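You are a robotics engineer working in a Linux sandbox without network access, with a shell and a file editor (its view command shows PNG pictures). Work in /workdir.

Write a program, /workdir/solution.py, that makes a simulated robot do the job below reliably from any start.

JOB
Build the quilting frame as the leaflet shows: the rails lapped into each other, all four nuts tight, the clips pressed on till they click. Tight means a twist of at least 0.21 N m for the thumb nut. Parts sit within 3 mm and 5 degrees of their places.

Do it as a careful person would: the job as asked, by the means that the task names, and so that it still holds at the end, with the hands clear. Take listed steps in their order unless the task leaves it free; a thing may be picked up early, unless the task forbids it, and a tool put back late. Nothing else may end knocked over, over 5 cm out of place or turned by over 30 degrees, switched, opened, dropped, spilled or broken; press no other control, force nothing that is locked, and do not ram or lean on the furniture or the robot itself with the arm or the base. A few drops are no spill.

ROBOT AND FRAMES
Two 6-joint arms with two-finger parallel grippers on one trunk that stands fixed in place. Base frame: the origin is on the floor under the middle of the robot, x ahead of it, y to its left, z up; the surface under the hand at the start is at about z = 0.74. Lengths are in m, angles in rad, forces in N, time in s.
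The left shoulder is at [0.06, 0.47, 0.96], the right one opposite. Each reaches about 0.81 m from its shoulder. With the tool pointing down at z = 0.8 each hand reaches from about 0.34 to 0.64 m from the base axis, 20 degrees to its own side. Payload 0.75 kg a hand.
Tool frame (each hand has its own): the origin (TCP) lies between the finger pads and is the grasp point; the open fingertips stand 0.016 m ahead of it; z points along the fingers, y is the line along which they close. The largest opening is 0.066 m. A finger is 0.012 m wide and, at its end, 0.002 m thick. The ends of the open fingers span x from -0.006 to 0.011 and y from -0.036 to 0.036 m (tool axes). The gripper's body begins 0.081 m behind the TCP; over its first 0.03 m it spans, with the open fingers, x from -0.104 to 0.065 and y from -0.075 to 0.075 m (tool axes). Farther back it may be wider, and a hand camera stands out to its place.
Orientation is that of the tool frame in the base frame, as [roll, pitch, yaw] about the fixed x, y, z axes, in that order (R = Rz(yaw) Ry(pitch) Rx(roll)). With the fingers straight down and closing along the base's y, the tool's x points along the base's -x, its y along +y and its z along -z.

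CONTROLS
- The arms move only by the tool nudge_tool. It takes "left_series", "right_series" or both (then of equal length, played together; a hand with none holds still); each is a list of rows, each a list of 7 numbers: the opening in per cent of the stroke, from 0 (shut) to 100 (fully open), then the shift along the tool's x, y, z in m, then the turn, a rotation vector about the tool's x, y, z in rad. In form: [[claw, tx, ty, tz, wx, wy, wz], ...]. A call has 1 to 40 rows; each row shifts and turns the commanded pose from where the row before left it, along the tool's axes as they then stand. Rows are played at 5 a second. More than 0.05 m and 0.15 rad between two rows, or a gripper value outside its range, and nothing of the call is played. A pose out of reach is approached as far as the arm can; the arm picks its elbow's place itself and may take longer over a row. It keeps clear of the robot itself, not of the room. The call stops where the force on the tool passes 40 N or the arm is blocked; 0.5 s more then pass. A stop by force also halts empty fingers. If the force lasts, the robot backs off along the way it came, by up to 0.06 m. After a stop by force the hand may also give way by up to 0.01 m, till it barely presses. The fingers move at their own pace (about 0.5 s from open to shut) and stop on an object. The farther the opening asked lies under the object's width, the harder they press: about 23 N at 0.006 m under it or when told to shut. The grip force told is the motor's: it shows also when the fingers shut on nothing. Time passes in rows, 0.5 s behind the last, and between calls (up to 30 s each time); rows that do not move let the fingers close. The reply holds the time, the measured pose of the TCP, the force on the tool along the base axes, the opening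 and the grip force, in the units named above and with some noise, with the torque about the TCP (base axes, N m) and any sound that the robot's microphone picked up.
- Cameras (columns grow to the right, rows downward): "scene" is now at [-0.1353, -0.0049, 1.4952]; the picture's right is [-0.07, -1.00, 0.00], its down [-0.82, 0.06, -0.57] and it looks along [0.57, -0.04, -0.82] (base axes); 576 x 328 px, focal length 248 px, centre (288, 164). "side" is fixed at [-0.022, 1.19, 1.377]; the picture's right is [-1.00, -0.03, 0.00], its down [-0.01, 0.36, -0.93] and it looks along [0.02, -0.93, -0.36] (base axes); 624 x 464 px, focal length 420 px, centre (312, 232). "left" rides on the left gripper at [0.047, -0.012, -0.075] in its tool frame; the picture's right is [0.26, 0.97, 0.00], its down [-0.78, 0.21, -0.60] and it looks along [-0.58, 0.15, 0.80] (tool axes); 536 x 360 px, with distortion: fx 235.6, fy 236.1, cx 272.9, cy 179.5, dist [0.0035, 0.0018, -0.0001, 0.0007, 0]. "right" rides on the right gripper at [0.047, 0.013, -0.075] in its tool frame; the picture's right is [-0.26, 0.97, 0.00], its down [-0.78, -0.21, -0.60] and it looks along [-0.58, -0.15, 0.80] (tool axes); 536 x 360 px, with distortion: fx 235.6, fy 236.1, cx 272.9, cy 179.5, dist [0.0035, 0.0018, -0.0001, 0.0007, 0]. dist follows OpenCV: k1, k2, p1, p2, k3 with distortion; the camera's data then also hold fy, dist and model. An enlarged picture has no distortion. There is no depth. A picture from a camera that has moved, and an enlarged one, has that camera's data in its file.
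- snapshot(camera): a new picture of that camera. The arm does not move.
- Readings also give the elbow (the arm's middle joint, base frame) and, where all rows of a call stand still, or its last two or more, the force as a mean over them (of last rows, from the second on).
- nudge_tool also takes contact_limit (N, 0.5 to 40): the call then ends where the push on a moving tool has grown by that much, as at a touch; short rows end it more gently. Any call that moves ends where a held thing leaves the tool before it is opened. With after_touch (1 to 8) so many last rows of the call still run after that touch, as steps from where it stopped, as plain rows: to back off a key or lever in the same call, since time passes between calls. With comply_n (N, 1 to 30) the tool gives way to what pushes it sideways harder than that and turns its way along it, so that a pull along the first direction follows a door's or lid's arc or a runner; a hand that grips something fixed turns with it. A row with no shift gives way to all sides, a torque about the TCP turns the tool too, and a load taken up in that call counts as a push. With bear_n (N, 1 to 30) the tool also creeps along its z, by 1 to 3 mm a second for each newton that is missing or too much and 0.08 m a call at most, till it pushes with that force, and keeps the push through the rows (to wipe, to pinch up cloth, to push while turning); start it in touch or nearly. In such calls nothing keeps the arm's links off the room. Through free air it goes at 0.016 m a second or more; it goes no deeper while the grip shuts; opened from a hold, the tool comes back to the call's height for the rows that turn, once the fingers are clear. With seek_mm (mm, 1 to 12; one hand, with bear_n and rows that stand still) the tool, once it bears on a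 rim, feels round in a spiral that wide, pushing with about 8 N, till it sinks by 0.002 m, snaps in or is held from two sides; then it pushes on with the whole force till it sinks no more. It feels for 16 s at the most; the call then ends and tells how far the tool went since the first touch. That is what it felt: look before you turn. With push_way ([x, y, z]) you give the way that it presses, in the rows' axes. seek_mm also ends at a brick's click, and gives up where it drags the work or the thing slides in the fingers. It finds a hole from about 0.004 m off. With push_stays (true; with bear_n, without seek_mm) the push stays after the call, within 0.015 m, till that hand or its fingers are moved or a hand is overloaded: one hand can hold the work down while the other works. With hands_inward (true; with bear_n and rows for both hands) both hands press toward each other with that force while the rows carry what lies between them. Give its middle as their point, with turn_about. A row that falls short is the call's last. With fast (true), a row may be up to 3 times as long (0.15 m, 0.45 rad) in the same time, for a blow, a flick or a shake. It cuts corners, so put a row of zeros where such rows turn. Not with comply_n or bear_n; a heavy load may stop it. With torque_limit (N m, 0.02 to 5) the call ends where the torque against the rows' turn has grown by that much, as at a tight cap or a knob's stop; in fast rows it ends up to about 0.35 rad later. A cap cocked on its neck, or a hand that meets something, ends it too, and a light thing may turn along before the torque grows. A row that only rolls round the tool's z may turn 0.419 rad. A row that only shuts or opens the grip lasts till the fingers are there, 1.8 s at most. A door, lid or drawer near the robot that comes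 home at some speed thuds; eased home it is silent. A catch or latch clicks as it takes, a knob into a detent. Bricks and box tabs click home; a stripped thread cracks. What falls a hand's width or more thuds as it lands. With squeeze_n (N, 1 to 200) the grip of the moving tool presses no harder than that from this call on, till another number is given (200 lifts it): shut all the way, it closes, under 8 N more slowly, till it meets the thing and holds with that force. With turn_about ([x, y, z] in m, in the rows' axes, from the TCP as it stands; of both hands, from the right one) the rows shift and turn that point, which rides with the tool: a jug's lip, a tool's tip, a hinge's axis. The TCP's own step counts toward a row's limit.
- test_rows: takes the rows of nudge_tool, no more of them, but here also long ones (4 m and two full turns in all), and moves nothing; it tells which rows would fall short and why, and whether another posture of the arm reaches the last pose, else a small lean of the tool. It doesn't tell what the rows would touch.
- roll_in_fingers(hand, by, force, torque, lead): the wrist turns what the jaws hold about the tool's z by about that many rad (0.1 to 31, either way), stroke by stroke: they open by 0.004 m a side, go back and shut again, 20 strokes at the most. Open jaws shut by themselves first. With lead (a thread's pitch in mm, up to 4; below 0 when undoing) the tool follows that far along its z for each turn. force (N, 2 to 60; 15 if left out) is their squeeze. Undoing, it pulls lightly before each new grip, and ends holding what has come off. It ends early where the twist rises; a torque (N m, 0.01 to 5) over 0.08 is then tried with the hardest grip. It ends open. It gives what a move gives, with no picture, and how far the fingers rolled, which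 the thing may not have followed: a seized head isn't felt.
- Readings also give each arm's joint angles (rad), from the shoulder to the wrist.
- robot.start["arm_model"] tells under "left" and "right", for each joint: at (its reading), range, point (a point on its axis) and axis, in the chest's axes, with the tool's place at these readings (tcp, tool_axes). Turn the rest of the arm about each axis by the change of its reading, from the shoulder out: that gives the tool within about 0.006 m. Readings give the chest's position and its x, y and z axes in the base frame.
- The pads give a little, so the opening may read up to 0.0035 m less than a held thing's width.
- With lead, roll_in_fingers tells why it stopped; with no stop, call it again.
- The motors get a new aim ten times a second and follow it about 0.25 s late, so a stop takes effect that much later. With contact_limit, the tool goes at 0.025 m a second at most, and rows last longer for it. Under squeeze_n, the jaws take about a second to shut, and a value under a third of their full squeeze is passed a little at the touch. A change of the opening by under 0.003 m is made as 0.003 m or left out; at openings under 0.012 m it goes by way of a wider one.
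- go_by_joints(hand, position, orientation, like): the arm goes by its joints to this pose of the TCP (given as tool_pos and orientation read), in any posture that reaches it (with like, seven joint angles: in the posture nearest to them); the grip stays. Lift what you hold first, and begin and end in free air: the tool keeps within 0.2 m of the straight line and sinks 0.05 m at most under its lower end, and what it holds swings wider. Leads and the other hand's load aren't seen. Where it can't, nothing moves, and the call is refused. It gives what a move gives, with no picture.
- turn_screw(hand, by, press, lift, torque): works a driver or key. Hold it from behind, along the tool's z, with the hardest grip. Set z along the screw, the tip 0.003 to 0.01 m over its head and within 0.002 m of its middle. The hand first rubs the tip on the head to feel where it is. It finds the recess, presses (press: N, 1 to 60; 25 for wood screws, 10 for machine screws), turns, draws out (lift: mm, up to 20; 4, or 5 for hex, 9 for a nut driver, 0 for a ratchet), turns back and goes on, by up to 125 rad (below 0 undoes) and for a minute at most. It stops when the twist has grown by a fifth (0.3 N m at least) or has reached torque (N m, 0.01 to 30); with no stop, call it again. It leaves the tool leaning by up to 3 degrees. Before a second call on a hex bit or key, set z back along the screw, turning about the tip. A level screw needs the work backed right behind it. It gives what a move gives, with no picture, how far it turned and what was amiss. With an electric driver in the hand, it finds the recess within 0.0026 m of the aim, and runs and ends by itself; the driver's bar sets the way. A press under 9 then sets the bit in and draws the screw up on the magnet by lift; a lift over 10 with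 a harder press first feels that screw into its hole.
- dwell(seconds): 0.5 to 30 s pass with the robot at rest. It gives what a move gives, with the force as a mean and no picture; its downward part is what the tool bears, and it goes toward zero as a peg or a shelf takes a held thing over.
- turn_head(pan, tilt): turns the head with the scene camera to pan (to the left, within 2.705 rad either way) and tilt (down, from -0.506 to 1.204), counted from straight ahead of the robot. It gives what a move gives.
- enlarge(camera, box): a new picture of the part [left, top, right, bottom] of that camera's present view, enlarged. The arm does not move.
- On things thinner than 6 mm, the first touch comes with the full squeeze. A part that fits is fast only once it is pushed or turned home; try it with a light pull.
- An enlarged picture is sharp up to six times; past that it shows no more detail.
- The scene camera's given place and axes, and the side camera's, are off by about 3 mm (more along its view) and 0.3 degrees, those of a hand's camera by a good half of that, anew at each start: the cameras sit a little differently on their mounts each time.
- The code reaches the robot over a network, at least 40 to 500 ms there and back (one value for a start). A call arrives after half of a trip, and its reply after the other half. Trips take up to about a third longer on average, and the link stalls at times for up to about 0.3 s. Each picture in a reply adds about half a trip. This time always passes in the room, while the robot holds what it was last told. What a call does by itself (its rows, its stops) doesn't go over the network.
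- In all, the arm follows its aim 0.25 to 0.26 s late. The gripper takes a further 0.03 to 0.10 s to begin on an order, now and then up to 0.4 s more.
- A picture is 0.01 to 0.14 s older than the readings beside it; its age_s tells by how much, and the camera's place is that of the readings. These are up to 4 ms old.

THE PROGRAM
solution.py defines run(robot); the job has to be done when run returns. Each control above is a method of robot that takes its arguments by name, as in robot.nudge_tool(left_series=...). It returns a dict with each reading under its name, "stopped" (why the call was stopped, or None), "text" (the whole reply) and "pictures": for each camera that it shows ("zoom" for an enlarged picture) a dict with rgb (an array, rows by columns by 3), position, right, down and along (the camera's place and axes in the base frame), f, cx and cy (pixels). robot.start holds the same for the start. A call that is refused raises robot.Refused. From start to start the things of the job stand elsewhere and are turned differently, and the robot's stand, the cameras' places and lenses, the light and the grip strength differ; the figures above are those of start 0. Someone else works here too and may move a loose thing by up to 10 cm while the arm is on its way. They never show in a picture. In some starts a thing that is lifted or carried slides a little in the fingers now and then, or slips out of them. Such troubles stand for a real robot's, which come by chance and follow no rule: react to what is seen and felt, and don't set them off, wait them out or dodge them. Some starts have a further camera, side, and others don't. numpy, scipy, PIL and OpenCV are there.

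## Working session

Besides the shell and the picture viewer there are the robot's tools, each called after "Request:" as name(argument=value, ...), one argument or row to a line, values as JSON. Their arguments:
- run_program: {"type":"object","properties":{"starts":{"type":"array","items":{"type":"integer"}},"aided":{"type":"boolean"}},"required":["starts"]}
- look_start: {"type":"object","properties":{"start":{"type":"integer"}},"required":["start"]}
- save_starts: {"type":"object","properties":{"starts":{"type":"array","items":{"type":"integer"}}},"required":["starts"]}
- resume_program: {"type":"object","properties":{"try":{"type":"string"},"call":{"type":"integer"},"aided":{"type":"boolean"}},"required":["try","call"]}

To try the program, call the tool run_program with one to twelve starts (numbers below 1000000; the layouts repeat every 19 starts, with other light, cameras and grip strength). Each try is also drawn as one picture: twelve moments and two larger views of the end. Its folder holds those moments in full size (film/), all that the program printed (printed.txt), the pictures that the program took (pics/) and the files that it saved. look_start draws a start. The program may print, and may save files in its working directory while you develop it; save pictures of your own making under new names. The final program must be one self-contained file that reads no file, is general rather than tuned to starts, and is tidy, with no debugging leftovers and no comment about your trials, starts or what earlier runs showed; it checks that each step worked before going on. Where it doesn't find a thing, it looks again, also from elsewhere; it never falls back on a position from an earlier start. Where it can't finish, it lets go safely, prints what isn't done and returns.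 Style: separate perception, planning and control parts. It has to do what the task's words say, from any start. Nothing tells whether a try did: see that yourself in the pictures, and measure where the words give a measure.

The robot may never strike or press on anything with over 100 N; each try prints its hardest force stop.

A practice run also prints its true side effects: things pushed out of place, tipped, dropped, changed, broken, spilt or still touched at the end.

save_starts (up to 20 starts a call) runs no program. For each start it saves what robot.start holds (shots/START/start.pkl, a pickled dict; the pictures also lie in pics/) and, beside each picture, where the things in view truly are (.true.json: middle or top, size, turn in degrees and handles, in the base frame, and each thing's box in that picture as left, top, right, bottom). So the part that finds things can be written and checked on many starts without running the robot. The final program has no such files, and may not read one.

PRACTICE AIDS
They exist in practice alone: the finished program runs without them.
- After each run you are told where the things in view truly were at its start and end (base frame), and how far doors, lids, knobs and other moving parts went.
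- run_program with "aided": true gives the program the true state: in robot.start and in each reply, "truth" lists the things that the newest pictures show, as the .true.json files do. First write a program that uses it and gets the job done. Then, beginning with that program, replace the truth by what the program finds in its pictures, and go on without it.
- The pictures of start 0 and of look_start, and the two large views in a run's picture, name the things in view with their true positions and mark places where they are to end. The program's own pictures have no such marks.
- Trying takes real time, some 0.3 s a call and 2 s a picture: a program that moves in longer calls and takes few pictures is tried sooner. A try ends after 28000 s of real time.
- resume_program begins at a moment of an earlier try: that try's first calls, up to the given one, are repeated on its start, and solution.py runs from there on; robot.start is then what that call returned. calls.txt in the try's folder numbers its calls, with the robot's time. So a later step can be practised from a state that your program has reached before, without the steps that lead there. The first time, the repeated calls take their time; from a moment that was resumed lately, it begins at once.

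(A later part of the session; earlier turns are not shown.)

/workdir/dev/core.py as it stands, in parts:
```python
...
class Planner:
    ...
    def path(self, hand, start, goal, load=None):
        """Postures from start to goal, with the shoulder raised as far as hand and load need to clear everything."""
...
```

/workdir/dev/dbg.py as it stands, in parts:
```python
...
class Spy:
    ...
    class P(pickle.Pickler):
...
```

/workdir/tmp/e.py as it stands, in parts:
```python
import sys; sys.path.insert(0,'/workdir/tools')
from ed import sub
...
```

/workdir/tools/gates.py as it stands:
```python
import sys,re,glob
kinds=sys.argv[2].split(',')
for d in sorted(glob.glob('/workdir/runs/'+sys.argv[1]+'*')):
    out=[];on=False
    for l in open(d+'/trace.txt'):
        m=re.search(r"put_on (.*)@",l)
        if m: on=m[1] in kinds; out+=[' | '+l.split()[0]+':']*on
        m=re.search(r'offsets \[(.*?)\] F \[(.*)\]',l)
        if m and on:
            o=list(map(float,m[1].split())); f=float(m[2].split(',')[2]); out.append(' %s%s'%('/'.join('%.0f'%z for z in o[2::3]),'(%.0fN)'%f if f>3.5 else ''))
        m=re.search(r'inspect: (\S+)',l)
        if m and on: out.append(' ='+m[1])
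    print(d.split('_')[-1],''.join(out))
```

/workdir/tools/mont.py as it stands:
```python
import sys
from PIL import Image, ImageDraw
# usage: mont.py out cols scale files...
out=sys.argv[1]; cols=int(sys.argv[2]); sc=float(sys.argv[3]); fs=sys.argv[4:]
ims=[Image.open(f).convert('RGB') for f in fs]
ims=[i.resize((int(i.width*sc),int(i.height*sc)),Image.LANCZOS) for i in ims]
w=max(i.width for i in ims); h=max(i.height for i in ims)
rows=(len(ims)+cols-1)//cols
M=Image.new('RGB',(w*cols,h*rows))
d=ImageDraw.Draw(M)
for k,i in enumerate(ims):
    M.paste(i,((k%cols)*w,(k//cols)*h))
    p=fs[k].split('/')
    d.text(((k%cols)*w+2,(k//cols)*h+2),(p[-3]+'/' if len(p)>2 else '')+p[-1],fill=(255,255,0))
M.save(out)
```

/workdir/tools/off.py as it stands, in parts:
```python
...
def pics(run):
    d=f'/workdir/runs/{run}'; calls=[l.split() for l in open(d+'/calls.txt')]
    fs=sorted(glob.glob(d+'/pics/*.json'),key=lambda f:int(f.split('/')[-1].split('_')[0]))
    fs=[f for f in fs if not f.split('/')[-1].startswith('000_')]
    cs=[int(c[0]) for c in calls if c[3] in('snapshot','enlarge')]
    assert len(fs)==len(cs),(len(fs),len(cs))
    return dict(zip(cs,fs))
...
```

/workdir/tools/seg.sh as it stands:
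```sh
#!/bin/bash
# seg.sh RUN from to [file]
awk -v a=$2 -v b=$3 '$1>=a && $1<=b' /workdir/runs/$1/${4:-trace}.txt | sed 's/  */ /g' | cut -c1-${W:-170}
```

```bash
cd /workdir && cat > tmp/v.py <<'E'
import sys; sys.path.insert(0,'/workdir/tools')
from off import *
# v.py cols scale run:call ...
cols=int(sys.argv[1]); sc=float(sys.argv[2]); ims=[]
for a in sys.argv[3:]:
    run,cs=a.split(':'); P=pics(run)
    for c in cs.split(','):
        im=cv2.imread(P[int(c)][:-4]+'png'); im=cv2.resize(im,(int(536*sc),int(360*sc)),interpolation=cv2.INTER_AREA); cv2.putText(im,f'{run} {c}',(3,12),0,.4,(0,0,255)); ims.append(im)
while len(ims)%cols: ims.append(0*ims[0])
cv2.imwrite('/workdir/tmp/a.png',np.vstack([np.hstack(ims[k:k+cols]) for k in range(0,len(ims),cols)]))
E
rm -f tmp/a.png; python3 tmp/v.py 3 0.75 031_start4:593,596,599 031_start5:197,200,203 031_start15:1129,1132,1135 031_start15:1263,1266,1269
```

```text
(no output)
```

View /workdir/tmp/a.png

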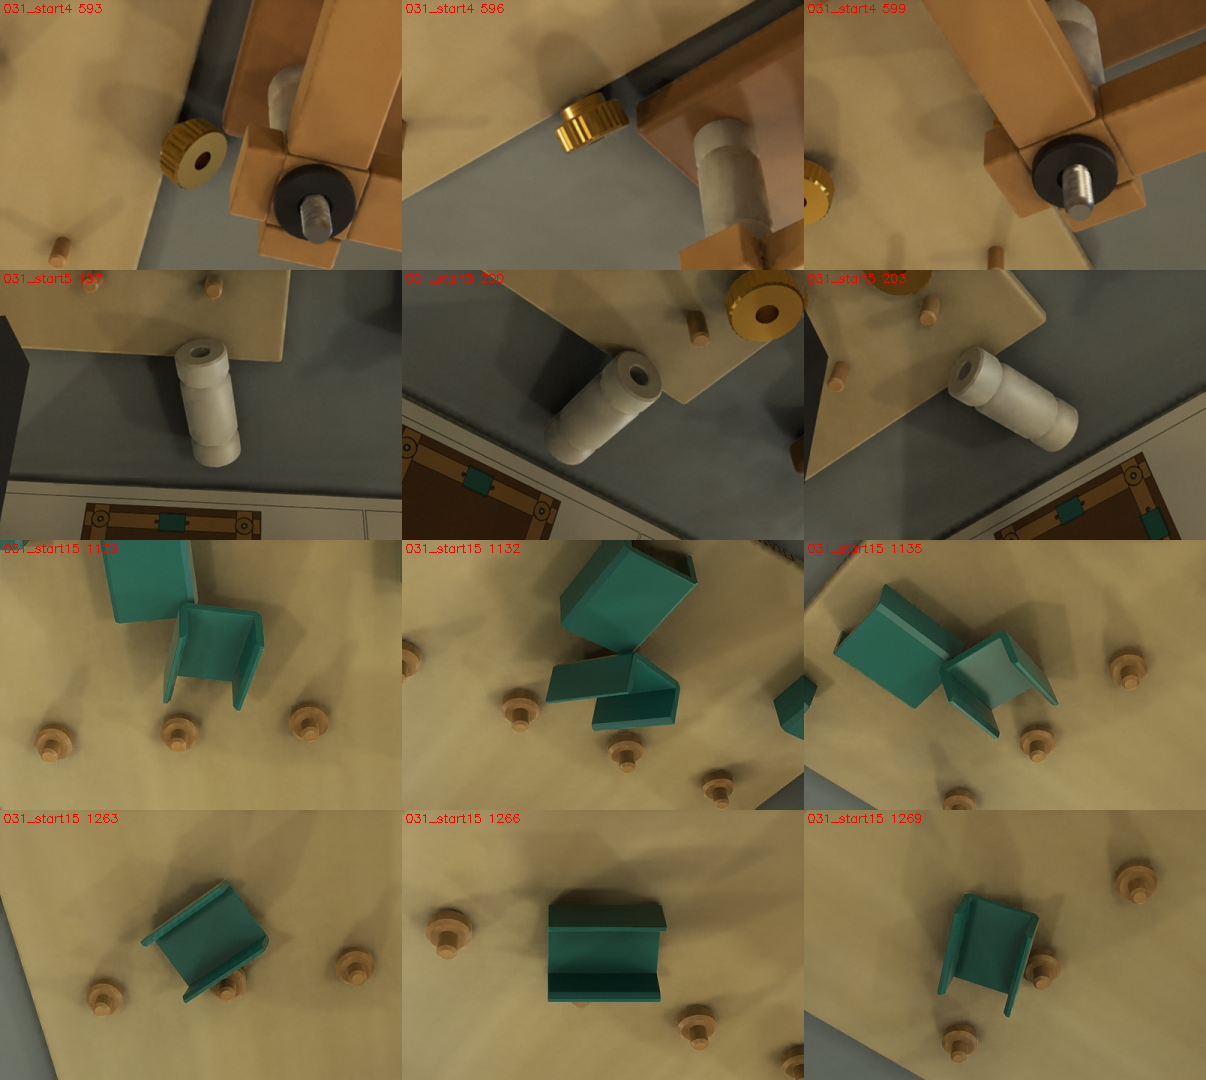

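```bash
cd /workdir && grep -a "left the f\|thud\|leaves the\|has left" runs/029_*/trace.txt runs/02[1-8]_*/trace.txt runs/031_start6/trace.txt 2>/dev/null | sed 's/  */ /g' | cut -c1-170; echo; tools/seg.sh 031_start5 204 216; W=140 tools/seg.sh 031_start5 204 216 moves; tools/seg.sh 031_start6 630 660 | grep -v " fit "; W=200 tools/seg.sh 031_start6 650 657 moves
```

```text
runs/029_start0/trace.txt:1064 1240 ! ['heard: thud, thud, thud'] [-2.2, 1.4, -1.0]
runs/029_start10/trace.txt: 657 905 ! ['heard: thud'] [-1.5, -0.3, 0.6]
runs/029_start16/trace.txt: 120 256 TROUBLE the leg has left the fingers
runs/029_start2/trace.txt:1191 2152 TROUBLE the thumb nut has left the fingers
runs/031_start6/trace.txt: 110 250 ! ['heard: thud'] [0.2, 0.2, -0.3]
runs/031_start6/trace.txt: 111 251 TROUBLE the leg has left the fingers
runs/031_start6/trace.txt: 111 251 CAUGHT the leg has left the fingers
runs/031_start6/trace.txt: 604 1021 TROUBLE the thumb nut has left the fingers
runs/031_start6/trace.txt: 604 1021 CAUGHT the thumb nut has left the fingers
runs/031_start6/trace.txt: 657 1113 TROUBLE the thumb nut has left the fingers
runs/031_start6/trace.txt: 657 1113 CAUGHT the thumb nut has left the fingers

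 204 324 fit right le6 
 204 324 reconsider: False up [-1. -0. -0.1] [13.6 48.1] 
 204 324 examine: [ 568.3 -323.9 761.3] up [-1. -0. -0.1] true-belief [ 2.7 5.9 -5.3] z0.736 tilt99 yaw-103.0
 204 324 approach leg8 right tilt -134 at [ 568.3 -323.9 761.3] up [56.2 7.4 -6.2]
 207 337 look ba9 le9 le7 th7 th9 th8 wa9 wa9 | leg8 [ 1.7 2.3 -1.7 -0.5 -0.8 -0.1]
 209 338 look ba9 le8 le7 th8 th9 th7 | leg8 [ 0.1 0. 0. 0.5 0.1 -0. ]
 211 340 look le9 th9 th7 | leg8 [-0.4 1.1 -1. -1.6 5.4 1.9]
 214 342 settle: 0.63
 215 344 TROUBLE the fingers don't get round the leg
 215 344 CAUGHT the fingers don't get round the leg
 215 344 recover 
205 334 r rows40 p[0.5123, -0.2986, 0.9192] F[3.5, 2.0, -1.9] T[-0.03, 0.02, -0.1] w0.066 g0.0 
206 337 r rows15 p[0.4894, -0.2961, 0.8291] F[0.8, 0.4, 1.5] T[0.07, 0.02, -0.01] w0.066 g0.1 
208 338 r rows3 p[0.5092, -0.3005, 0.8029] F[-2.1, -1.6, 2.3] T[0.06, -0.03, -0.02] w0.066 g0.1 
210 340 r rows2 p[0.5264, -0.3057, 0.7839] F[-2.1, -2.1, 1.6] T[-0.06, -0.05, -0.08] w0.038 g0.2 
212 341 r rows2 p[0.5322, -0.3097, 0.7855] F[-0.6, -0.5, -1.8] T[-0.12, -0.02, -0.02] w0.038 g0.1 
213 342 r rows2 p[0.532, -0.309, 0.7854] F[1.6, 1.4, 0.2] T[-0.1, -0.01, -0.03] w0.038 g0.0 
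214 342 r rows1 p[0.5309, -0.3097, 0.7832] F[0.9, 0.4, 0.6] T[0.02, 0.02, 0.04] w0.038 g0.0 
215 344 r rows6 p[0.546, -0.3093, 0.772] F[-6.6, -1.6, 12.3] T[0.13, 0.08, -0.01] w0.0373 g0.0 
 631 1069 reconsider: True up [-0. -0. 1.] [191.3 159.1 107.3 122.8] 
 634 1076 reconsider: True up [-0. 0. 1.] [266.8 221.7 158.6 174.5] 
 634 1076 examine: [ 444.3 -328.6 756.1] up [-0. 0. 1.] 
 634 1076 examine thumb nut15 
 637 1080 reconsider: True up [-0. -0. 1.] [112.3 92.1 67. 75.6] 
 640 1086 reconsider: True up [ 0. -0. 1.] [186.8 150.6 110.8 124.3] 
 643 1093 reconsider: True up [-0. 0. 1.] [261.5 211.5 156.1 158.7] 
 643 1093 examine: [ 446.4 -196.2 756. ] up [-0. 0. 1.] true-belief [-4.4 -1.8 0. ] z0.748 tilt0 yaw-98.0
 643 1093 approach thumb nut13 right tilt 41 at [ 444. -275. 756.] up [ 0.1 -0. 57. ]
 645 1100 look cl9 th9 th9 th9 th9 | thumb nut13 [-0.2 0.4 0. -0. -0. 0.1]
 647 1101 look th9 th9 th9 | thumb nut13 [-0.1 0.2 0. -0. -0. 0. ]
 649 1103 look th9 th9 th9 th9 | thumb nut13 [-0.2 0.2 0.1 0. -0. -0. ]
 650 1104 settle: 0.73
 652 1107 settle: 1.09
 655 1110 look th9 th9 | thumb nut13 [ 0.6 0.2 0.3 0.2 0.4 -0.1]
 655 1110 pick: in hand [ 0.2 0.2 -0.6 0.2 0.4 -0.1]
 655 1110 bring_over thumb nut@[-110. 75.] 
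 656 1112 ! ['stopped in row 7 (right hand): the held thing left the tool; the commanded '] [0.5, 0.7, -3.2]
 657 1113 TROUBLE the thumb nut has left the fingers
 657 1113 CAUGHT the thumb nut has left the fingers
 657 1113 recover 
650 1104 r rows1 p[0.4254, -0.2593, 0.7917] F[-2.2, -0.8, 1.4] T[-0.05, 0.03, -0.1] w0.0418 g0.1 
651 1106 r rows5 p[0.439, -0.2691, 0.7721] F[-1.4, -1.3, 1.4] T[-0.09, 0.03, -0.1] w0.0418 g0.0 
652 1107 r rows2 p[0.4388, -0.2694, 0.7719] F[1.8, 1.3, -1.3] T[-0.05, 0.01, -0.04] w0.0418 g0.1 
653 1108 r rows2 p[0.4385, -0.2705, 0.771] F[0.8, 0.8, -0.3] T[0.03, 0.02, 0.0] w0.0265 g29.1 
654 1110 r rows5 p[0.4377, -0.2708, 0.805] F[2.3, 1.8, -2.6] T[0.09, 0.0, 0.05] w0.0265 g28.9 
656 1112 r rows37 p[0.4468, -0.2616, 0.8526] F[0.5, 0.7, -3.2] T[0.04, -0.02, 0.06] w0.0 g20.5 ['stopped in row 7 (right hand): the held thing left the tool; the commanded pose is now the measured one
```

```bash
cd /workdir && tools/seg.sh 031_start7 290 375 | grep -v " fit \|settle\|survey $\|recover\|TROUBLE\|fetch"; python3 tools/gates.py 031 "short rail" | cut -c1-220
```

```text
 291 559 look ba2 sh8 sh8 | short rail4 [ 0.1 0. 0. 0. 0. -0. ]
 293 561 look sh9 sh8 | short rail4 [ 0.1 -0. 0. 0. 0. -0. ]
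 301 572 look sh9 sh7 | short rail4 [-0.4 1.5 -1. -0.2 -0.1 0.8]
 301 572 pick: in hand [ 2.2 1.5 -0.6 -0.2 0.3 0.8]
 301 572 bring_over short rail@[110. 0.] 
 304 588 look ba8 lo9 sh9 le6 cl9 cl9 cl9 th7 th9 wa9 | short rail4 [ 0.4 0.2 -0.9 0.1 0.1 -0.2]
 305 588 look ba9 lo9 sh9 le6 cl9 cl8 cl9 th7 th8 wa9 | base0 [ 0. -0. -0. -0. -0. 0.]
 306 588 look ba9 sh9 le7 th9
 306 588 put_on short rail@[110. 0.] 
 306 588 offsets [ 0.3 7.2 37.7 1.3 7.3 40.8] F [-3.0, 2.5, 0.1]
 308 591 look ba9 lo9 sh9 le6 cl9 cl9 th9 th9 wa8 wa9 | short rail4 [ 0.2 0. -0.7 -0.1 -0.6 0.1]
 319 605 offsets [-1.4 0.7 18.5 -1.5 0.7 18.9] F [0.6, -0.6, 0.9]
 320 605 look ba7 lo9 sh9 le8 cl9 cl9 cl8 th9 th7 wa8 wa9 | short rail4 [-0.5 0.1 -0.7 -0.2 0.3 0.1]
 320 605 offsets [-1.3 1.9 18.6 -1.7 1.8 19.8] F [0.6, -0.6, 0.9]
 321 608 offsets [ 0.1 -0.1 15.8 -0.8 -0.1 15. ] F [-6.1, 5.7, 6.0]
 321 608 wiggle short rail@[110. 0.] 0.01 0.004 
 322 616 offsets [3. 3.2 7.4 2.2 3.1 8.1] F [5.0, -3.3, -2.0]
 323 618 offsets [3.1 3.1 6.3 2.3 3. 5.8] F [-2.4, 4.0, 5.1]
 323 618 wiggle short rail@[110. 0.] 0.002 0.004 
 324 627 offsets [5. 4.3 0.9 3.3 4.2 0.9] F [5.6, -3.9, -1.7]
 325 628 wiggle short rail@[110. 0.] -0.002 0.005 
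 331 639 find_among: False [0.29, 0.46, 0.46, 0.48, 0.4, 0.52, 0.45, 0.41, 0.25, 0.39, 0.28, 0.41, 0.39, 0.36, 0.49, 0.4] 
 337 660 find_among: False [0.31, 0.25, 0.28, 0.41, 0.21, 0.36, 0.44, 0.39, 0.27, 0.34, 0.32, 0.4, 0.25, 0.32, 0.38, 0.42] 
 341 669 find_among: False [0.23, 0.29, 0.29, 0.26, 0.28, 0.41, 0.39, 0.34, 0.31, 0.39, 0.3, 0.35, 0.25, 0.26, 0.32, 0.3] 
 341 669 CAUGHT the short rail isn't seen at its place
 349 684 survey: known 21 base [405.5 -75.7 749.5] 5.1 fallen ['short rail3']
 349 684 == fill short rail@[110. 0.] rss 146
 349 684 examine short rail3 
 353 703 reconsider: False up [ 0. 1. -0.] [ 7.5 8.5 22.2 29.4] 
 356 710 reconsider: False up [ 0. 1. -0.] [ 7.5 8.5 22.2 29.4] 
 356 710 CAUGHT the short rail isn't seen from nearby
 366 725 survey: known 21 base [405.6 -75.6 749.6] 5.2 fallen ['short rail3']
 366 725 == fill short rail@[110. 0.] rss 147
 366 725 examine short rail3 
 370 741 reconsider: False up [ 0. -1. 0.] [ 8.8 9.8 25. 21.8] 
 373 748 reconsider: False up [ 0. -1. 0.] [ 8.8 9.8 25. 21.8] 
 373 748 CAUGHT the short rail isn't seen from nearby
start0  | 386: 44/45 19/19 18/17 14/13(4N) 10/10 5/4(4N) =0.2 | 425: 49/49 19/20 19/20 10/10 5/6(4N) 2/3 =-0.0
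start1  | 351: 40/36 20/20 19/20 13/14(4N) 12/12 10/11(9N) 5/4 =0.0 | 394: 48/51 20/19 20/19 10/10 8/8(14N) 2/3 =0.1
start10  | 376: 47/47 19/19 19/19 12/12(8N) 11/13(21N) 5/6(7N) 7/8(13N) 2/2 =-0.4 | 430: 47/47 20/20 18/18 16/16(9N) 9/8 4/4(10N) =-0.2
start14  | 471: 48/48 21/21 21/21 10/9 7/7(12N) 2/2 =0.1 | 512: 49/49 20/20 19/20 12/12(4N) 12/12(11N) 1/0 =0.1
start15  | 371: 44/42 22/22(4N) 24/16(4N) 26/27(8N) 23/23(4N) 19/19 | 460: 45/45 20/21 20/20 14/15(6N) 10/10 6/7(6N) 2/1 =0.4 | 503: 44/43 19/20 17/20 9/9 7/8(8N) 2/1 =0.3
start16  | 468: 46/47 21/21 20/26 27/28(7N) 27/28(6N) 20/20 20/20 14/16(5N) 9/9 3/3 =-0.0 | 528: 48/48 20/19 19/19 10/9 1/1 =-0.2
start3  | 338: 44/44 20/20 19/20 10/10 6/5 4/3 =-0.1 | 376: 45/46 18/19 18/19 12/12 8/7(8N) 3/3 =-0.0
start4  | 375: 47/47 18/18 17/18 10/10 5/5 2/2 =-0.2 | 411: 44/44 20/20 20/20 12/11 8/6 3/3 =0.2
start5 
start6  | 370: 45/51 16/17 16/18 13/14(5N) 7/8 4/4(12N) =4.3 | 402: -0/4(4N) =0.1 | 428: 49/46 20/19 20/18 12/11(8N) 12/11(21N) 2/1 =0.3
start7  | 306: 38/41 18/19 19/20 16/15(6N) 7/8 6/6(5N) 1/1 | 449: 44/43 20/20 21/21 18/19(10N) 18/19(7N) 18/19(10N) 18/19(8N) 18/19(10N) 17/19(9N) 18/19(11N) 17/18(8N) 17/19(14N) 17/18(7N) 18/19(13N) 18/19(10N) 18/20(13N
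start8  | 423: 39/39 27/25(10N) 22/22 22/21 15/14 12/12 8/8(7N) 6/6 8/8(5N) 1/1 =4.7 | 485: -0/4(6N) =0.0 | 510: 49/49 20/20 21/19 8/9 4/4(9N) =-0.1
```

```bash
cd /workdir && W=170 tools/seg.sh 029_start16 116 120 moves; W=170 tools/seg.sh 029_start10 654 658 moves; grep -a "left the tool" runs/0[0-3]*/moves.txt | cut -c1-130; rm -f tmp/a.png; python3 tools/mont.py tmp/a.png 3 0.75 runs/031_start7/ov/03{04,08,20}r.jpg runs/031_start7/ov/0309l.jpg runs/031_start7/ov/0310s.jpg runs/031_start7/ov/0331{r,l,s}.jpg runs/031_start7/ov/0337r.jpg; ls runs/031_start7/ov | awk '$0>"0300" && $0<"0345"' | tr '\n' ' '
```

```text
116 252 r rows2 {'squeeze_n': 200} p[0.5897, -0.1481, 0.8056] F[-4.0, -2.0, 0.2] T[-0.03, -0.03, 0.02] w0.0224 g33.2 
117 254 r rows6 p[0.5901, -0.1475, 0.8395] F[1.6, 1.0, -1.9] T[0.01, -0.1, 0.02] w0.0224 g33.2 
119 256 r rows12 p[0.598, -0.1428, 0.9111] F[0.2, 0.7, -1.1] T[0.0, -0.09, -0.01] w0.0 g26.0 ['stopped in row 5 (right hand): the held thing left the tool; the commanded 
654 900 r rows1 p[0.5006, 0.0723, 0.8709] F[4.6, 5.3, -2.7] T[0.0, 0.06, 0.04] w0.0229 g24.7 
655 902 r rows4 p[0.5016, 0.0718, 0.8664] F[0.3, -0.9, 2.7] T[-0.05, 0.04, 0.08] w0.0229 g25.4 
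656 903 r rows3 p[0.5031, 0.074, 0.8665] F[-4.3, -4.5, 8.5] T[-0.08, 0.09, 0.06] w0.0229 g25.3 
657 905 r rows2 p[0.5026, 0.0741, 0.8664] F[-1.5, -0.3, 0.6] T[0.06, -0.03, -0.06] w0.0369 g0.2 ['heard: thud']
658 907 r rows6 p[0.4892, 0.0421, 0.8959] F[4.1, 4.2, -1.0] T[-0.04, 0.01, 0.06] w0.0369 g0.1 
runs/029_start16/moves.txt:119 256 r rows12  p[0.598, -0.1428, 0.9111] F[0.2, 0.7, -1.1] T[0.0, -0.09, -0.01] w0.0 g26.0 ['stopped
runs/029_start2/moves.txt:1190 2151 r rows7  p[0.4912, -0.329, 0.8064] F[0.3, -0.4, -2.7] T[0.06, -0.13, 0.01] w0.0 g25.4 ['stoppe
runs/029_start4/moves.txt:1596 2786 r rows25 {'torque_limit': 0.12} p[0.3232, 0.001, 0.8649] F[-1.5, 1.5, 1.1] T[0.07, -0.01, -0.0
runs/031_start14/moves.txt:150 291 r rows18  p[0.5148, -0.0076, 0.8779] F[0.0, 1.5, 0.5] T[-0.07, 0.01, -0.02] w0.0 g21.8 ['stoppe
runs/031_start6/moves.txt:656 1112 r rows37  p[0.4468, -0.2616, 0.8526] F[0.5, 0.7, -3.2] T[0.04, -0.02, 0.06] w0.0 g20.5 ['stoppe
0301l.jpg 0304l.jpg 0305l.jpg 0306l.jpg 0308l.jpg 0310r.jpg 0310s.jpg 0320l.jpg 0331l.jpg 0331r.jpg 0331s.jpg 0337l.jpg 0337r.jpg 0337s.jpg 0341l.jpg 0341r.jpg 0341s.jpg Traceback (most recent call last):
  File "/workdir/tools/mont.py", line 5, in <module>
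    ims=[Image.open(f).convert('RGB') for f in fs]
         ~~~~~~~~~~^^^
    fp = builtins.open(filename, "rb")
FileNotFoundError: [Errno 2] No such file or directory: 'runs/031_start7/ov/0304r.jpg'
```

```bash
cd /workdir && rm -f tmp/a.png; python3 tools/mont.py tmp/a.png 3 0.8 runs/031_start7/ov/03{06,08,20}l.jpg runs/031_start7/ov/0310{r,s}.jpg runs/031_start7/ov/0331{r,l,s}.jpg runs/031_start7/ov/0337r.jpg; tools/seg.sh 031_start14 140 152 | cut -c1-140
```

```text
 146 286 settle: 0.79
 147 287 offsets [-0.4 0.5 90.1] F [2.2, 0.7, 0.9]
 148 287 look lo8 lo7 sh9 sh9 le9 | leg7 [ 0.5 -0. 0.1 0.4 0.2 -0.1]
 148 287 offsets [-0.7 0. 89.9] F [2.2, 0.7, 0.9]
 149 290 offsets [-0.1 -0.1 70.7] F [0.5, 1.2, 1.2]
 150 291 ! ['stopped in row 4 (right hand): the held thing left the tool; the commanded '] [0.0, 1.5, 0.5]
```

View /workdir/tmp/a.png

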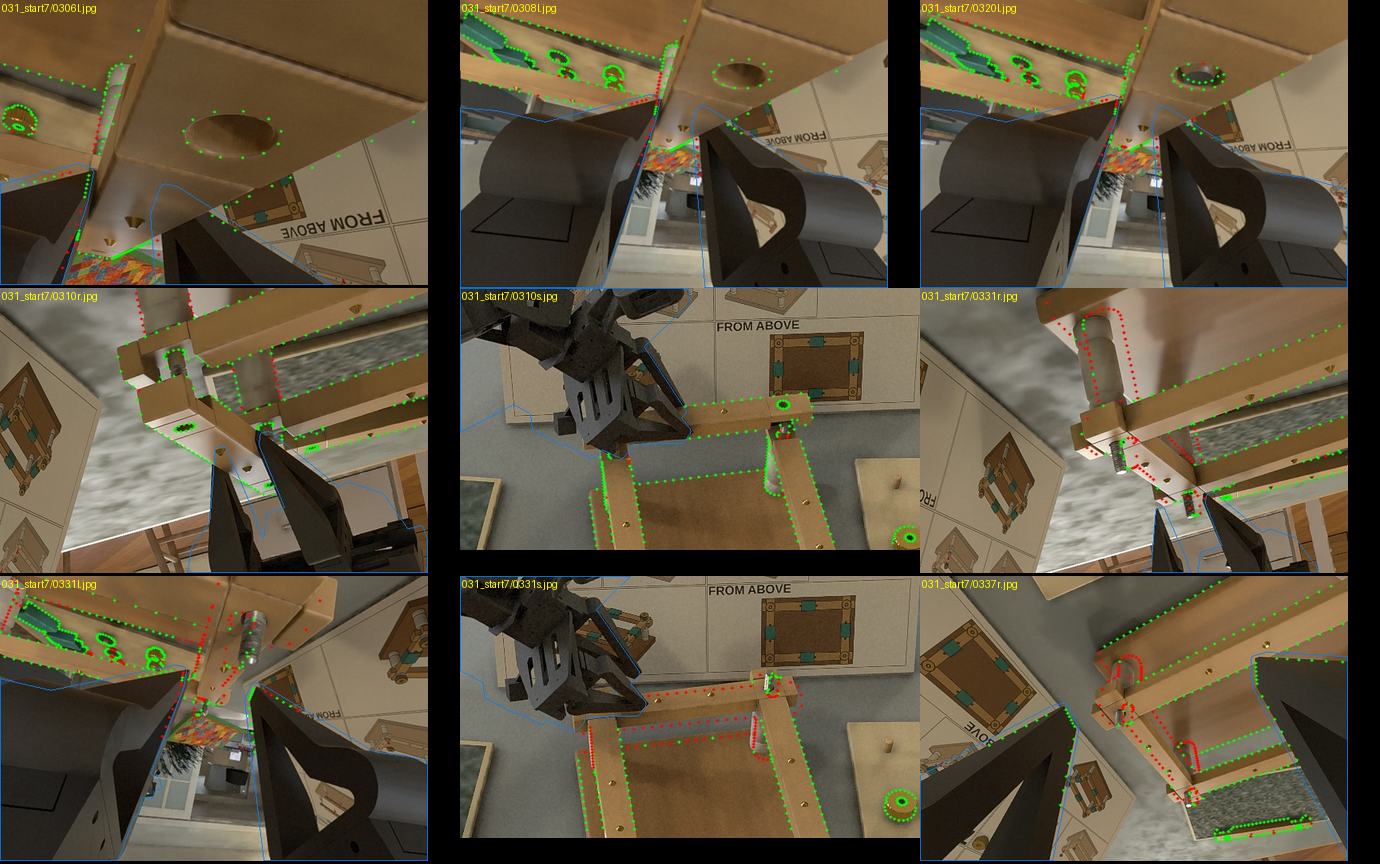

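```bash
cd /workdir && F='survey $\| fit \|settle\|recover\|TROUBLE\|fetch\| look \|reconsider\|bring_over\|put_on'; tools/seg.sh 031_start6 657 860 | grep -v "$F" | grep -v offsets; tools/seg.sh 031_start10 596 975 | grep -v "$F" | grep -v offsets
```

```text
 657 1113 CAUGHT the thumb nut has left the fingers
 669 1130 survey: known 21 base [318.2 26.9 750.1] -93.8 fallen ['leg6']
 669 1130 == fill thumb nut@[-110. 75.] rss 146
 669 1130 examine thumb nut13 
 679 1154 examine: [ 450.7 -267.9 756. ] up [-0. 0. 1.] true-belief [-3.7 -2.1 -0. ] z0.748 tilt0 yaw-85.0
 679 1154 approach thumb nut13 right tilt 41 at [ 450.7 -267.9 756. ] up [ 0.1 -0. 57. ]
 694 1174 pick: in hand [ 1. 0.2 -0.1 0.1 -0.9 -0. ]
 712 1195 find_among: True [0.98] 
 712 1195 inspect: 7.3 true-belief [-2.7 -1.8 -0.4] z0.848 tilt0 yaw12.0
 712 1195 tighten thumb nut@[-110. 75.] 
 715 1208 approach thumb nut13 left tilt 0 at [400.4 131. 856.4] up [-0. 0. 57.]
 815 1448 twist: 0.12 [0.05, 0.05, 0.03, 0.01, 0.05, 0.07, 0.02, 0.0, 0.04, 0.07, 0.04, 0.33, 0.05, 0.29] arc 25 z -0.3 true-belief [ 2.2 -6.7 0.2] z0.841 tilt0 yaw2.0 
 826 1457 twist: 0.17 [-0.01, 0.33] arc 25 z -0.2 true-belief [ 2.8 -6.1 0.1] z0.841 tilt0 yaw1.0 
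 837 1467 twist: 0.16 [-0.01, 0.31] arc 25 z -0.3 true-belief [ 1.5 -6.7 0.2] z0.841 tilt0 yaw-1.0 
 848 1476 twist: 0.10 [-0.0, 0.2] arc 25 z -0.3 true-belief [ 3.5 -6.5 0.2] z0.841 tilt0 yaw-4.0 
 858 1486 CAUGHT the fingers didn't close on the thumb nut
 596 905 CAUGHT the thumb nut has left the fingers
 607 915 survey: known 21 base [426.3 -23.3 750.2] 89.0 fallen ['thumb nut14']
 607 915 == fill thumb nut@[110. -75.] rss 150
 607 915 examine thumb nut14 
 617 938 examine: [ 626.9 -279.2 755.9] up [-0. -0. -1.] true-belief [-1.9 -3.8 0.1] z0.748 tilt180 yaw-7.0
 617 938 approach thumb nut15 right tilt 46 at [ 590.7 -215.9 755.7] up [ 0.4 0.1 57. ]
 630 957 pick: in hand [-0.4 -0. 0. 0.1 1.5 -0.1]
 648 978 find_among: True [0.99] 
 648 978 inspect: 7.1 true-belief [-2. -3.1 -0.4] z0.848 tilt0 yaw-130.0
 648 978 tighten thumb nut@[110. -75.] 
 651 990 approach thumb nut15 left tilt 28 at [503. 85.3 856.4] up [ 0.1 -0. 57. ]
 788 1265 twist: 0.41 [0.08, 0.09, 0.02, 0.07, 0.05, 0.05, 0.08, 0.09, 0.08, 0.08, 0.06, 0.08, 0.05, 0.05, 0.08, 0.04, 0.1, 0.05, 0.36, 0.03, 0.3, 0.23, 0.23, 0.19, 0.11,
 790 1268 == fill thumb nut@[110. 75.] rss 175
 793 1280 approach thumb nut16 right tilt 28 at [ 590.9 -270. 755.7] up [ 0.2 -0.1 57. ]
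 806 1300 pick: in hand [ 1.4 0. 0. 0. -0.4 -0. ]
 825 1318 find_among: True [0.88] 
 825 1318 inspect: 7.2 true-belief [-2. -2.3 -0.7] z0.848 tilt0 yaw-14.0
 825 1318 == fill thumb nut@[-110. -75.] rss 175
 825 1318 approach thumb nut13 right tilt 10 at [ 591.1 -378. 755.6] up [ 0. -0.3 57. ]
 839 1337 pick: in hand [ 0.2 -0.1 -0.2 0.2 0.7 -0. ]
 859 1355 find_among: True [0.98] 
 859 1355 inspect: 7.1 
 859 1355 == fill thumb nut@[-110. 75.] rss 175
 859 1355 approach thumb nut14 right tilt -165 at [ 628.3 -279.2 755.6] up [ 0.2 -0. -57. ]
 871 1370 pick: in hand [ 0.6 -0. -0.4 0.2 0.2 -0. ]
 871 1370 set_down 
 879 1386 ! ['heard: thud'] [-1.0, -0.9, 1.6]
 881 1388 CAUGHT the thumb nut isn't seen where it should be
 892 1402 survey: known 21 base [426.8 -25.2 750.3] 88.4 fallen ['thumb nut14']
 892 1402 == fill thumb nut@[-110. 75.] rss 158
 892 1402 examine thumb nut14 
 903 1426 examine: [378.3 -41.8 768.3] up [-0. 0. -1.] 
 906 1439 approach thumb nut14 left tilt -120 at [378.3 -41.8 768.3] up [ 0.1 0. -57. ]
 919 1463 CAUGHT the fingers don't get round the thumb nut
 923 1471 ! ['stopped in row 13 (left hand): the arm was blocked (hand on something outsi'] [-1.4, 0.2, 0.1]
 924 1472 CAUGHT the arm was stopped: stopped in row 13 (left hand): the arm was blocked (hand on something outside); the commanded pose is now the measured one
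 935 1490 survey: known 21 base [426.9 -25.1 750.3] 88.5 fallen ['thumb nut14']
 935 1490 == fill thumb nut@[-110. 75.] rss 151
 935 1490 examine thumb nut14 
 946 1514 examine: [374.4 -42.3 768.4] up [0. 0. 1.] 
 946 1514 approach thumb nut14 right tilt 20 at [374.4 -42.3 768.4] up [-0. -0. 57.]
 951 1521 ! ['stopped in row 2 (right hand): the force on the tool passed its limit at 49'] [1.4, 2.0, 3.8]
 952 1522 CAUGHT the arm was stopped: stopped in row 2 (right hand): the force on the tool passed its limit at 49 N (the readings are from after the stop); the commanded 
 963 1538 survey: known 21 base [427.2 -24.9 750.3] 88.5 fallen []
 963 1538 == fill thumb nut@[-110. 75.] rss 151
 964 1542 approach thumb nut14 right tilt 20 at [374.2 -41.6 768.4] up [-0. -0. 57.]
 970 1556 ! ['stopped in row 2 (right hand): the force on the tool passed its limit at 47'] [-0.5, -0.4, 1.6]
 971 1557 CAUGHT the arm was stopped: stopped in row 2 (right hand): the force on the tool passed its limit at 47 N (the readings are from after the stop); the commanded 
```

```bash
cd /workdir && W=130 tools/seg.sh 031_start6 715 860 | grep -v "settle" | head -50; W=150 tools/seg.sh 031_start6 778 826 moves
```

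```text
 715 1208 approach thumb nut13 left tilt 0 at [400.4 131. 856.4] up [-0. 0. 57.]
 718 1219 look lo8 sh9 th9 wa6 | base0 [ 0. 0. -0. -0. 0. 0.] | thumb nut13 [-0.1 0. 0.3 -0. 0. -0. ]
 720 1220 look lo9 sh9 th8 wa7 | base0 [ 0. -0. 0. 0. 0. -0.] | thumb nut13 [ 0.1 0.1 0. -0. 0. 0. ]
 722 1222 look lo9 sh9 th9 wa6 | base0 [ 0. -0. 0. 0. 0. 0.] | thumb nut13 [ 0. 0. 0. -0. -0. 0.]
 729 1240 look lo9 sh9 th9 wa8 | base0 [-0.7 1.2 -0. -0. -0. 0.2]
 736 1258 look lo9 sh9 th9 wa8 | base0 [ 0.1 -0.1 -0. -0. 0. -0.1]
 741 1275 look lo9 sh9 th9 wa7 | base0 [ 0.1 0. 0. 0. 0. -0.1]
 747 1292 look lo9 sh9 th9 wa8 | base0 [ 0.2 -0.2 -0. -0. -0. -0.1]
 749 1292 fit right ba9 lo9 sh9 le6 th8 wa9 
 749 1292 fit scene ba9 lo9 sh9 le8 th9 wa9 
 754 1309 look lo9 sh9 th9 wa7 | base0 [-0.1 0.1 0. -0. 0. -0.2]
 760 1326 look lo8 sh9 th9 wa7 | base0 [ 0.1 0.1 0. -0. 0. -0.2]
 765 1343 look lo9 sh9 le6 th9 wa8 | base0 [-0.1 -0.2 0. -0. 0. -0.2]
 773 1362 look lo8 sh9 le5 th9 wa8 | base0 [ 2.1 -1. -0. -0. 0. 0. ]
 775 1362 fit right ba9 lo9 sh9 le6 th8 wa9 wa9 
 775 1362 fit scene ba9 lo9 sh9 le8 th9 wa9 
 783 1381 look lo9 sh9 le6 th9 wa7 | base0 [ 1.2 -1.3 0. 0. -0. -0.6]
 791 1402 look lo9 sh8 le3 th9 wa6 | base0 [ 2.1 -1.4 -0. 0. 0. -0.6]
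 799 1421 look lo9 sh9 le4 th9 wa6 | base0 [ 1.9 -1.7 -0. 0. -0. -1.6]
 807 1440 look lo9 sh9 le5 th8 wa5 | base0 [ 2.6 -2.1 0. 0. -0. -1.4]
 809 1440 fit right ba8 lo9 sh9 le4 th8 wa9 wa9 
 809 1440 fit scene ba9 lo9 sh9 le6 th9 wa9 
 815 1448 twist: 0.12 [0.05, 0.05, 0.03, 0.01, 0.05, 0.07, 0.02, 0.0, 0.04, 0.07, 0.04, 0.33, 0.05, 0.29] arc 25 z -0.3 true-belie
 818 1450 look lo9 sh9 le4 th9 wa5 | base0 [ 3.2 -2.2 0. 0. -0. -1.3]
 820 1450 fit right ba8 lo9 sh9 le7 th8 wa9 
 820 1450 fit scene ba9 lo9 sh9 le8 th9 wa9 
 826 1457 twist: 0.17 [-0.01, 0.33] arc 25 z -0.2 true-belief [ 2.8 -6.1 0.1] z0.841 tilt0 yaw1.0 
 829 1460 look lo8 sh9 le5 th8 wa2 | base0 [ 3.1 -2.3 0. 0. -0. -1.3]
 831 1460 fit right ba6 lo9 sh8 le6 th9 wa9 
 831 1460 fit scene ba9 lo9 sh9 le8 th9 wa7 
 837 1467 twist: 0.16 [-0.01, 0.31] arc 25 z -0.3 true-belief [ 1.5 -6.7 0.2] z0.841 tilt0 yaw-1.0 
 840 1469 look lo9 sh9 le4 th9 wa3 | base0 [ 3. -2. 0. 0. -0. -1.2]
 842 1469 fit right ba9 lo9 sh8 le6 le8 th9 wa9 
 842 1469 fit scene ba9 lo9 sh9 le8 th9 wa9 
 848 1476 twist: 0.10 [-0.0, 0.2] arc 25 z -0.3 true-belief [ 3.5 -6.5 0.2] z0.841 tilt0 yaw-4.0 
 851 1479 look lo9 sh9 le6 th9 wa6 | base0 [ 4.3 -1.2 0. 0. -0. -1.6]
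 853 1479 fit right ba9 lo9 sh8 le6 le6 th9 wa9 
 853 1479 fit scene ba9 lo9 sh9 le7 th9 wa9 
 858 1486 TROUBLE the fingers didn't close on the thumb nut
 858 1486 CAUGHT the fingers didn't close on the thumb nut
 858 1486 recover 
778 1366 l rows1 p[0.4038, 0.1217, 0.8693] F[2.4, -2.8, -1.2] T[0.02, 0.08, 0.02] w0.0418 g0.0 
779 1367 l rows2 p[0.4038, 0.1224, 0.8693] F[3.8, -4.7, -1.2] T[0.21, 0.11, 0.05] w0.0267 g29.1 
780 1374 l rows25 {'torque_limit': 0.12} p[0.4006, 0.1184, 0.8685] F[3.6, -4.1, 0.2] T[0.25, 0.21, 0.03] w0.0265 g29.3 
781 1375 l rows2 p[0.4006, 0.1184, 0.8687] F[1.7, -3.0, -1.4] T[0.0, -0.03, -0.01] w0.0415 g0.0 
782 1381 l rows26 p[0.4047, 0.1225, 0.8699] F[3.9, -3.7, -0.6] T[0.07, 0.03, -0.01] w0.0415 g0.0 
784 1383 l rows2 p[0.4081, 0.12, 0.8676] F[-2.3, 2.6, -0.2] T[-0.08, -0.07, -0.03] w0.0415 g0.1 
785 1384 l rows2 p[0.4068, 0.1195, 0.8691] F[3.2, -2.9, -0.3] T[0.11, 0.07, 0.01] w0.0415 g0.0 
786 1385 l rows1 p[0.4067, 0.1195, 0.8692] F[2.5, -2.2, -0.6] T[0.02, 0.03, 0.02] w0.0415 g0.0 
787 1386 l rows2 p[0.4067, 0.1199, 0.8693] F[1.0, -1.3, 0.1] T[0.12, -0.02, 0.02] w0.0265 g28.9 
788 1394 l rows25 {'torque_limit': 0.12} p[0.4032, 0.1157, 0.8683] F[2.3, -2.1, -0.5] T[0.11, 0.15, 0.06] w0.0265 g28.9 
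789 1396 l rows2 p[0.4028, 0.1148, 0.8685] F[2.8, -3.2, -1.0] T[0.06, 0.07, 0.0] w0.0415 g0.0 
790 1402 l rows26 p[0.4074, 0.1196, 0.8709] F[2.3, -4.2, -1.0] T[0.1, 0.06, 0.01] w0.0415 g0.0 
792 1403 l rows2 p[0.412, 0.1154, 0.8681] F[-2.9, 3.0, 0.1] T[-0.07, -0.08, 0.02] w0.0415 g0.1 
793 1404 l rows2 p[0.4117, 0.1148, 0.8693] F[2.4, -2.1, -2.3] T[-0.05, -0.05, -0.01] w0.0418 g1.0 
794 1405 l rows1 p[0.4116, 0.1152, 0.8696] F[3.5, -3.8, -0.3] T[0.09, 0.12, -0.02] w0.0415 g0.2 
795 1406 l rows2 p[0.4117, 0.1159, 0.8694] F[3.2, -3.6, 0.1] T[0.16, 0.02, 0.01] w0.0265 g29.8 
796 1414 l rows25 {'torque_limit': 0.12} p[0.4082, 0.1121, 0.8686] F[4.2, -4.6, 0.1] T[0.22, 0.24, 0.03] w0.0265 g29.3 
797 1415 l rows2 p[0.4077, 0.1117, 0.8688] F[2.1, -1.7, -1.3] T[-0.03, -0.05, -0.01] w0.0415 g0.0 
798 1421 l rows26 p[0.4109, 0.1153, 0.8698] F[3.2, -3.2, -1.9] T[0.06, 0.07, 0.01] w0.0415 g0.1 
800 1422 l rows2 p[0.4153, 0.1108, 0.8682] F[-3.0, 3.7, 0.2] T[-0.06, -0.1, -0.01] w0.0415 g0.0 
801 1423 l rows2 p[0.4163, 0.1114, 0.8677] F[0.3, -0.1, 1.1] T[-0.06, 0.02, 0.02] w0.0415 g0.0 
802 1424 l rows2 p[0.4171, 0.1113, 0.8682] F[1.5, -2.9, 0.1] T[0.08, 0.14, 0.0] w0.0418 g0.2 
803 1426 l rows2 p[0.4172, 0.1119, 0.868] F[0.9, -0.5, 0.0] T[0.11, -0.07, 0.01] w0.0265 g29.2 
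804 1433 l rows25 {'torque_limit': 0.12} p[0.4128, 0.1073, 0.8673] F[4.7, -5.4, 0.7] T[0.08, 0.12, 0.31] w0.0265 g28.8 
805 1434 l rows2 p[0.4126, 0.1077, 0.8681] F[4.6, -3.8, -1.1] T[0.06, 0.08, 0.01] w0.0415 g0.1 
806 1440 l rows26 p[0.4179, 0.1101, 0.8694] F[3.7, -4.1, -1.2] T[0.09, 0.1, 0.0] w0.0415 g0.1 
810 1442 l rows2 p[0.4215, 0.1062, 0.8691] F[-4.1, 4.0, 1.0] T[0.01, -0.1, -0.03] w0.0415 g0.7 
811 1444 l rows2 p[0.4221, 0.1063, 0.8698] F[0.9, -2.2, 0.4] T[0.1, 0.11, 0.06] w0.042 g1.0 
812 1444 l rows1 p[0.422, 0.1064, 0.8698] F[1.4, -2.4, -0.3] T[0.07, 0.09, 0.02] w0.0418 g0.8 
813 1445 l rows1 p[0.4216, 0.1059, 0.8699] F[-0.5, -0.2, -0.5] T[0.04, 0.12, 0.05] w0.0418 g1.3 
814 1447 l rows2 p[0.4223, 0.1068, 0.87] F[-2.3, 1.7, 0.6] T[0.14, 0.06, -0.01] w0.0265 g29.3 
815 1448 l rows1 p[0.4225, 0.1067, 0.87] F[-5.6, 4.4, 1.5] T[0.0, 0.02, 0.28] w0.0267 g29.3 
816 1449 l rows2 p[0.4245, 0.1047, 0.8729] F[-2.0, 1.1, -0.3] T[-0.03, 0.0, 0.03] w0.0418 g0.1 
817 1450 l rows2 p[0.4239, 0.1061, 0.8699] F[3.4, -2.0, -0.7] T[0.05, 0.02, -0.02] w0.0418 g0.0 
821 1452 l rows2 p[0.4273, 0.102, 0.8672] F[-3.9, 3.5, -1.1] T[-0.01, -0.14, 0.01] w0.042 g0.4 
822 1453 l rows2 p[0.4274, 0.1018, 0.8683] F[1.9, -2.5, -1.2] T[-0.08, -0.04, 0.0] w0.042 g0.9 
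823 1454 l rows1 p[0.4275, 0.1022, 0.8684] F[2.6, -3.0, -0.8] T[0.08, 0.06, -0.03] w0.0418 g0.1 
824 1455 l rows1 p[0.4276, 0.102, 0.8684] F[2.5, -2.6, -0.9] T[0.11, 0.14, 0.0] w0.042 g0.5 
825 1456 l rows2 p[0.4287, 0.1033, 0.8683] F[1.6, -2.8, -0.4] T[0.07, 0.14, 0.01] w0.0267 g29.2 
826 1457 l rows1 p[0.4286, 0.1033, 0.8684] F[-1.5, 0.4, 0.0] T[-0.04, -0.09, 0.33] w0.0267 g29.0 
```

```bash
cd /workdir && rm -f tmp/a.png; python3 tools/mont.py tmp/a.png 3 0.8 runs/031_start6/ov/0{722,765,799,829}l.jpg runs/031_start6/ov/0831{r,s}.jpg;  W=150 tools/seg.sh 031_start6 722 772 moves | cut -c1-120
```

```text
723 1224 l rows1 p[0.3995, 0.1259, 0.8964] F[0.3, 0.3, 1.6] T[0.07, 0.09, -0.01] w0.041 g0.1 
724 1225 l rows5 p[0.3991, 0.1263, 0.8706] F[-0.7, -1.1, 1.1] T[0.13, 0.06, -0.01] w0.041 g0.1 
725 1227 l rows2 p[0.3977, 0.1274, 0.8676] F[-1.9, 1.1, 0.2] T[-0.09, -0.07, -0.02] w0.027 g29.5 
726 1232 l rows24 {'torque_limit': 0.12} p[0.394, 0.123, 0.8675] F[0.3, -0.4, -5.2] T[0.01, -0.04, 0.05] w0.0267 g28.8 
727 1234 l rows2 p[0.3933, 0.1223, 0.8677] F[1.1, -0.6, -1.3] T[-0.03, 0.05, 0.0] w0.0418 g0.0 
728 1240 l rows26 p[0.3993, 0.1256, 0.8708] F[2.7, -3.0, 0.0] T[0.04, 0.1, 0.0] w0.0418 g0.1 
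730 1241 l rows1 p[0.3988, 0.1262, 0.87] F[4.1, -3.2, -0.4] T[0.05, 0.08, -0.02] w0.0418 g0.0 
731 1242 l rows1 p[0.3983, 0.1267, 0.8705] F[3.9, -3.0, -1.0] T[0.11, 0.0, -0.02] w0.0418 g0.0 
732 1244 l rows2 p[0.398, 0.127, 0.8707] F[3.8, -2.9, -0.3] T[0.11, -0.01, 0.01] w0.0267 g28.8 
733 1251 l rows25 {'torque_limit': 0.12} p[0.3945, 0.1232, 0.8697] F[5.3, -3.6, -0.3] T[0.11, 0.05, 0.03] w0.0267 g29.2 
734 1252 l rows2 p[0.3943, 0.1233, 0.8698] F[2.4, -3.3, -0.7] T[0.08, 0.08, -0.01] w0.0418 g0.1 
735 1258 l rows26 p[0.3988, 0.1273, 0.8701] F[1.9, -3.3, -0.6] T[0.1, 0.04, -0.03] w0.0418 g0.1 
737 1260 l rows2 p[0.3987, 0.1274, 0.8702] F[2.7, -2.2, -0.1] T[-0.01, -0.07, -0.01] w0.027 g28.9 
738 1268 l rows25 {'torque_limit': 0.12} p[0.3943, 0.1226, 0.8696] F[4.3, -5.0, 0.1] T[0.28, 0.16, 0.01] w0.0267 g29.0 
739 1269 l rows2 p[0.3938, 0.1232, 0.8687] F[3.7, -2.7, -2.0] T[0.02, 0.05, 0.01] w0.0418 g0.0 
740 1275 l rows26 p[0.3994, 0.1272, 0.8702] F[2.6, -2.8, -1.0] T[0.02, 0.02, -0.03] w0.0418 g0.0 
742 1276 l rows1 p[0.3993, 0.127, 0.8703] F[2.8, -2.1, 0.0] T[0.05, 0.07, -0.02] w0.0418 g0.1 
743 1277 l rows2 p[0.399, 0.1272, 0.8704] F[2.5, -2.2, -0.4] T[-0.13, -0.02, 0.01] w0.0267 g28.5 
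744 1284 l rows25 {'torque_limit': 0.12} p[0.3948, 0.1219, 0.8697] F[2.5, -2.2, -0.2] T[-0.04, -0.08, 0.0] w0.0267 g29.3
745 1286 l rows2 p[0.3947, 0.1219, 0.8697] F[2.7, -3.0, -1.3] T[0.11, 0.05, -0.03] w0.0418 g0.1 
746 1292 l rows26 p[0.399, 0.1265, 0.8684] F[3.5, -3.7, -0.7] T[0.09, 0.02, -0.02] w0.0418 g0.0 
750 1294 l rows2 p[0.3988, 0.1268, 0.8686] F[3.1, -3.9, 0.5] T[0.1, 0.05, -0.03] w0.0267 g28.8 
751 1302 l rows25 {'torque_limit': 0.12} p[0.3953, 0.1222, 0.8679] F[1.9, -2.7, 0.0] T[0.25, 0.16, 0.04] w0.0267 g29.3 
752 1303 l rows2 p[0.3948, 0.1218, 0.868] F[2.9, -2.3, -1.0] T[0.1, 0.04, 0.01] w0.0418 g0.1 
753 1309 l rows26 p[0.4002, 0.1259, 0.8691] F[2.5, -3.2, -0.7] T[-0.05, -0.02, -0.01] w0.0418 g0.1 
755 1310 l rows1 p[0.3995, 0.1262, 0.8681] F[3.5, -4.5, -0.6] T[0.1, 0.06, -0.01] w0.0418 g0.1 
756 1312 l rows2 p[0.3993, 0.1263, 0.8682] F[2.4, -2.0, 0.9] T[0.08, 0.01, 0.02] w0.0267 g29.4 
757 1318 l rows25 {'torque_limit': 0.12} p[0.3956, 0.1219, 0.8672] F[1.1, -1.1, 1.2] T[0.11, -0.05, 0.07] w0.0267 g29.3 
758 1320 l rows2 p[0.3959, 0.1215, 0.8673] F[2.9, -2.7, -0.5] T[0.1, 0.06, 0.0] w0.0418 g0.2 
759 1326 l rows26 p[0.4002, 0.1261, 0.8674] F[2.1, -1.9, -0.7] T[-0.02, -0.01, 0.0] w0.0418 g0.2 
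761 1327 l rows2 p[0.4001, 0.1264, 0.8675] F[2.5, -3.8, -0.3] T[0.14, 0.02, 0.01] w0.0267 g28.7 
762 1336 l rows25 {'torque_limit': 0.12} p[0.3958, 0.1214, 0.8666] F[0.0, -0.2, -0.9] T[0.0, -0.13, 0.02] w0.0267 g28.8 
763 1337 l rows2 p[0.3958, 0.1213, 0.8667] F[1.1, -1.9, -0.7] T[0.01, 0.01, -0.03] w0.0418 g0.0 
764 1343 l rows26 p[0.4032, 0.1254, 0.8679] F[3.8, -3.1, -1.2] T[0.09, 0.04, -0.03] w0.0418 g0.0 
766 1344 l rows1 p[0.4013, 0.1248, 0.8675] F[2.9, -3.3, -1.3] T[-0.07, -0.04, -0.03] w0.0418 g0.0 
767 1345 l rows1 p[0.4001, 0.1246, 0.8677] F[1.8, -1.6, -1.6] T[-0.12, -0.04, 0.01] w0.0418 g0.1 
768 1346 l rows1 p[0.4008, 0.1243, 0.8677] F[1.5, -1.8, -0.2] T[0.04, 0.08, -0.01] w0.0418 g0.2 
769 1347 l rows2 p[0.4009, 0.1245, 0.8677] F[2.6, -3.5, 0.6] T[0.05, -0.05, -0.06] w0.0267 g29.0 
770 1354 l rows25 {'torque_limit': 0.12} p[0.3981, 0.1211, 0.867] F[1.6, -1.9, -0.3] T[-0.13, -0.08, 0.0] w0.0267 g28.9 
771 1356 l rows2 p[0.3976, 0.1207, 0.8671] F[2.5, -2.5, -1.2] T[0.05, 0.02, -0.01] w0.0418 g0.1 
772 1362 l rows26 p[0.4017, 0.1249, 0.8688] F[1.9, -2.0, -0.5] T[-0.05, 0.01, 0.01] w0.0418 g0.1 
```

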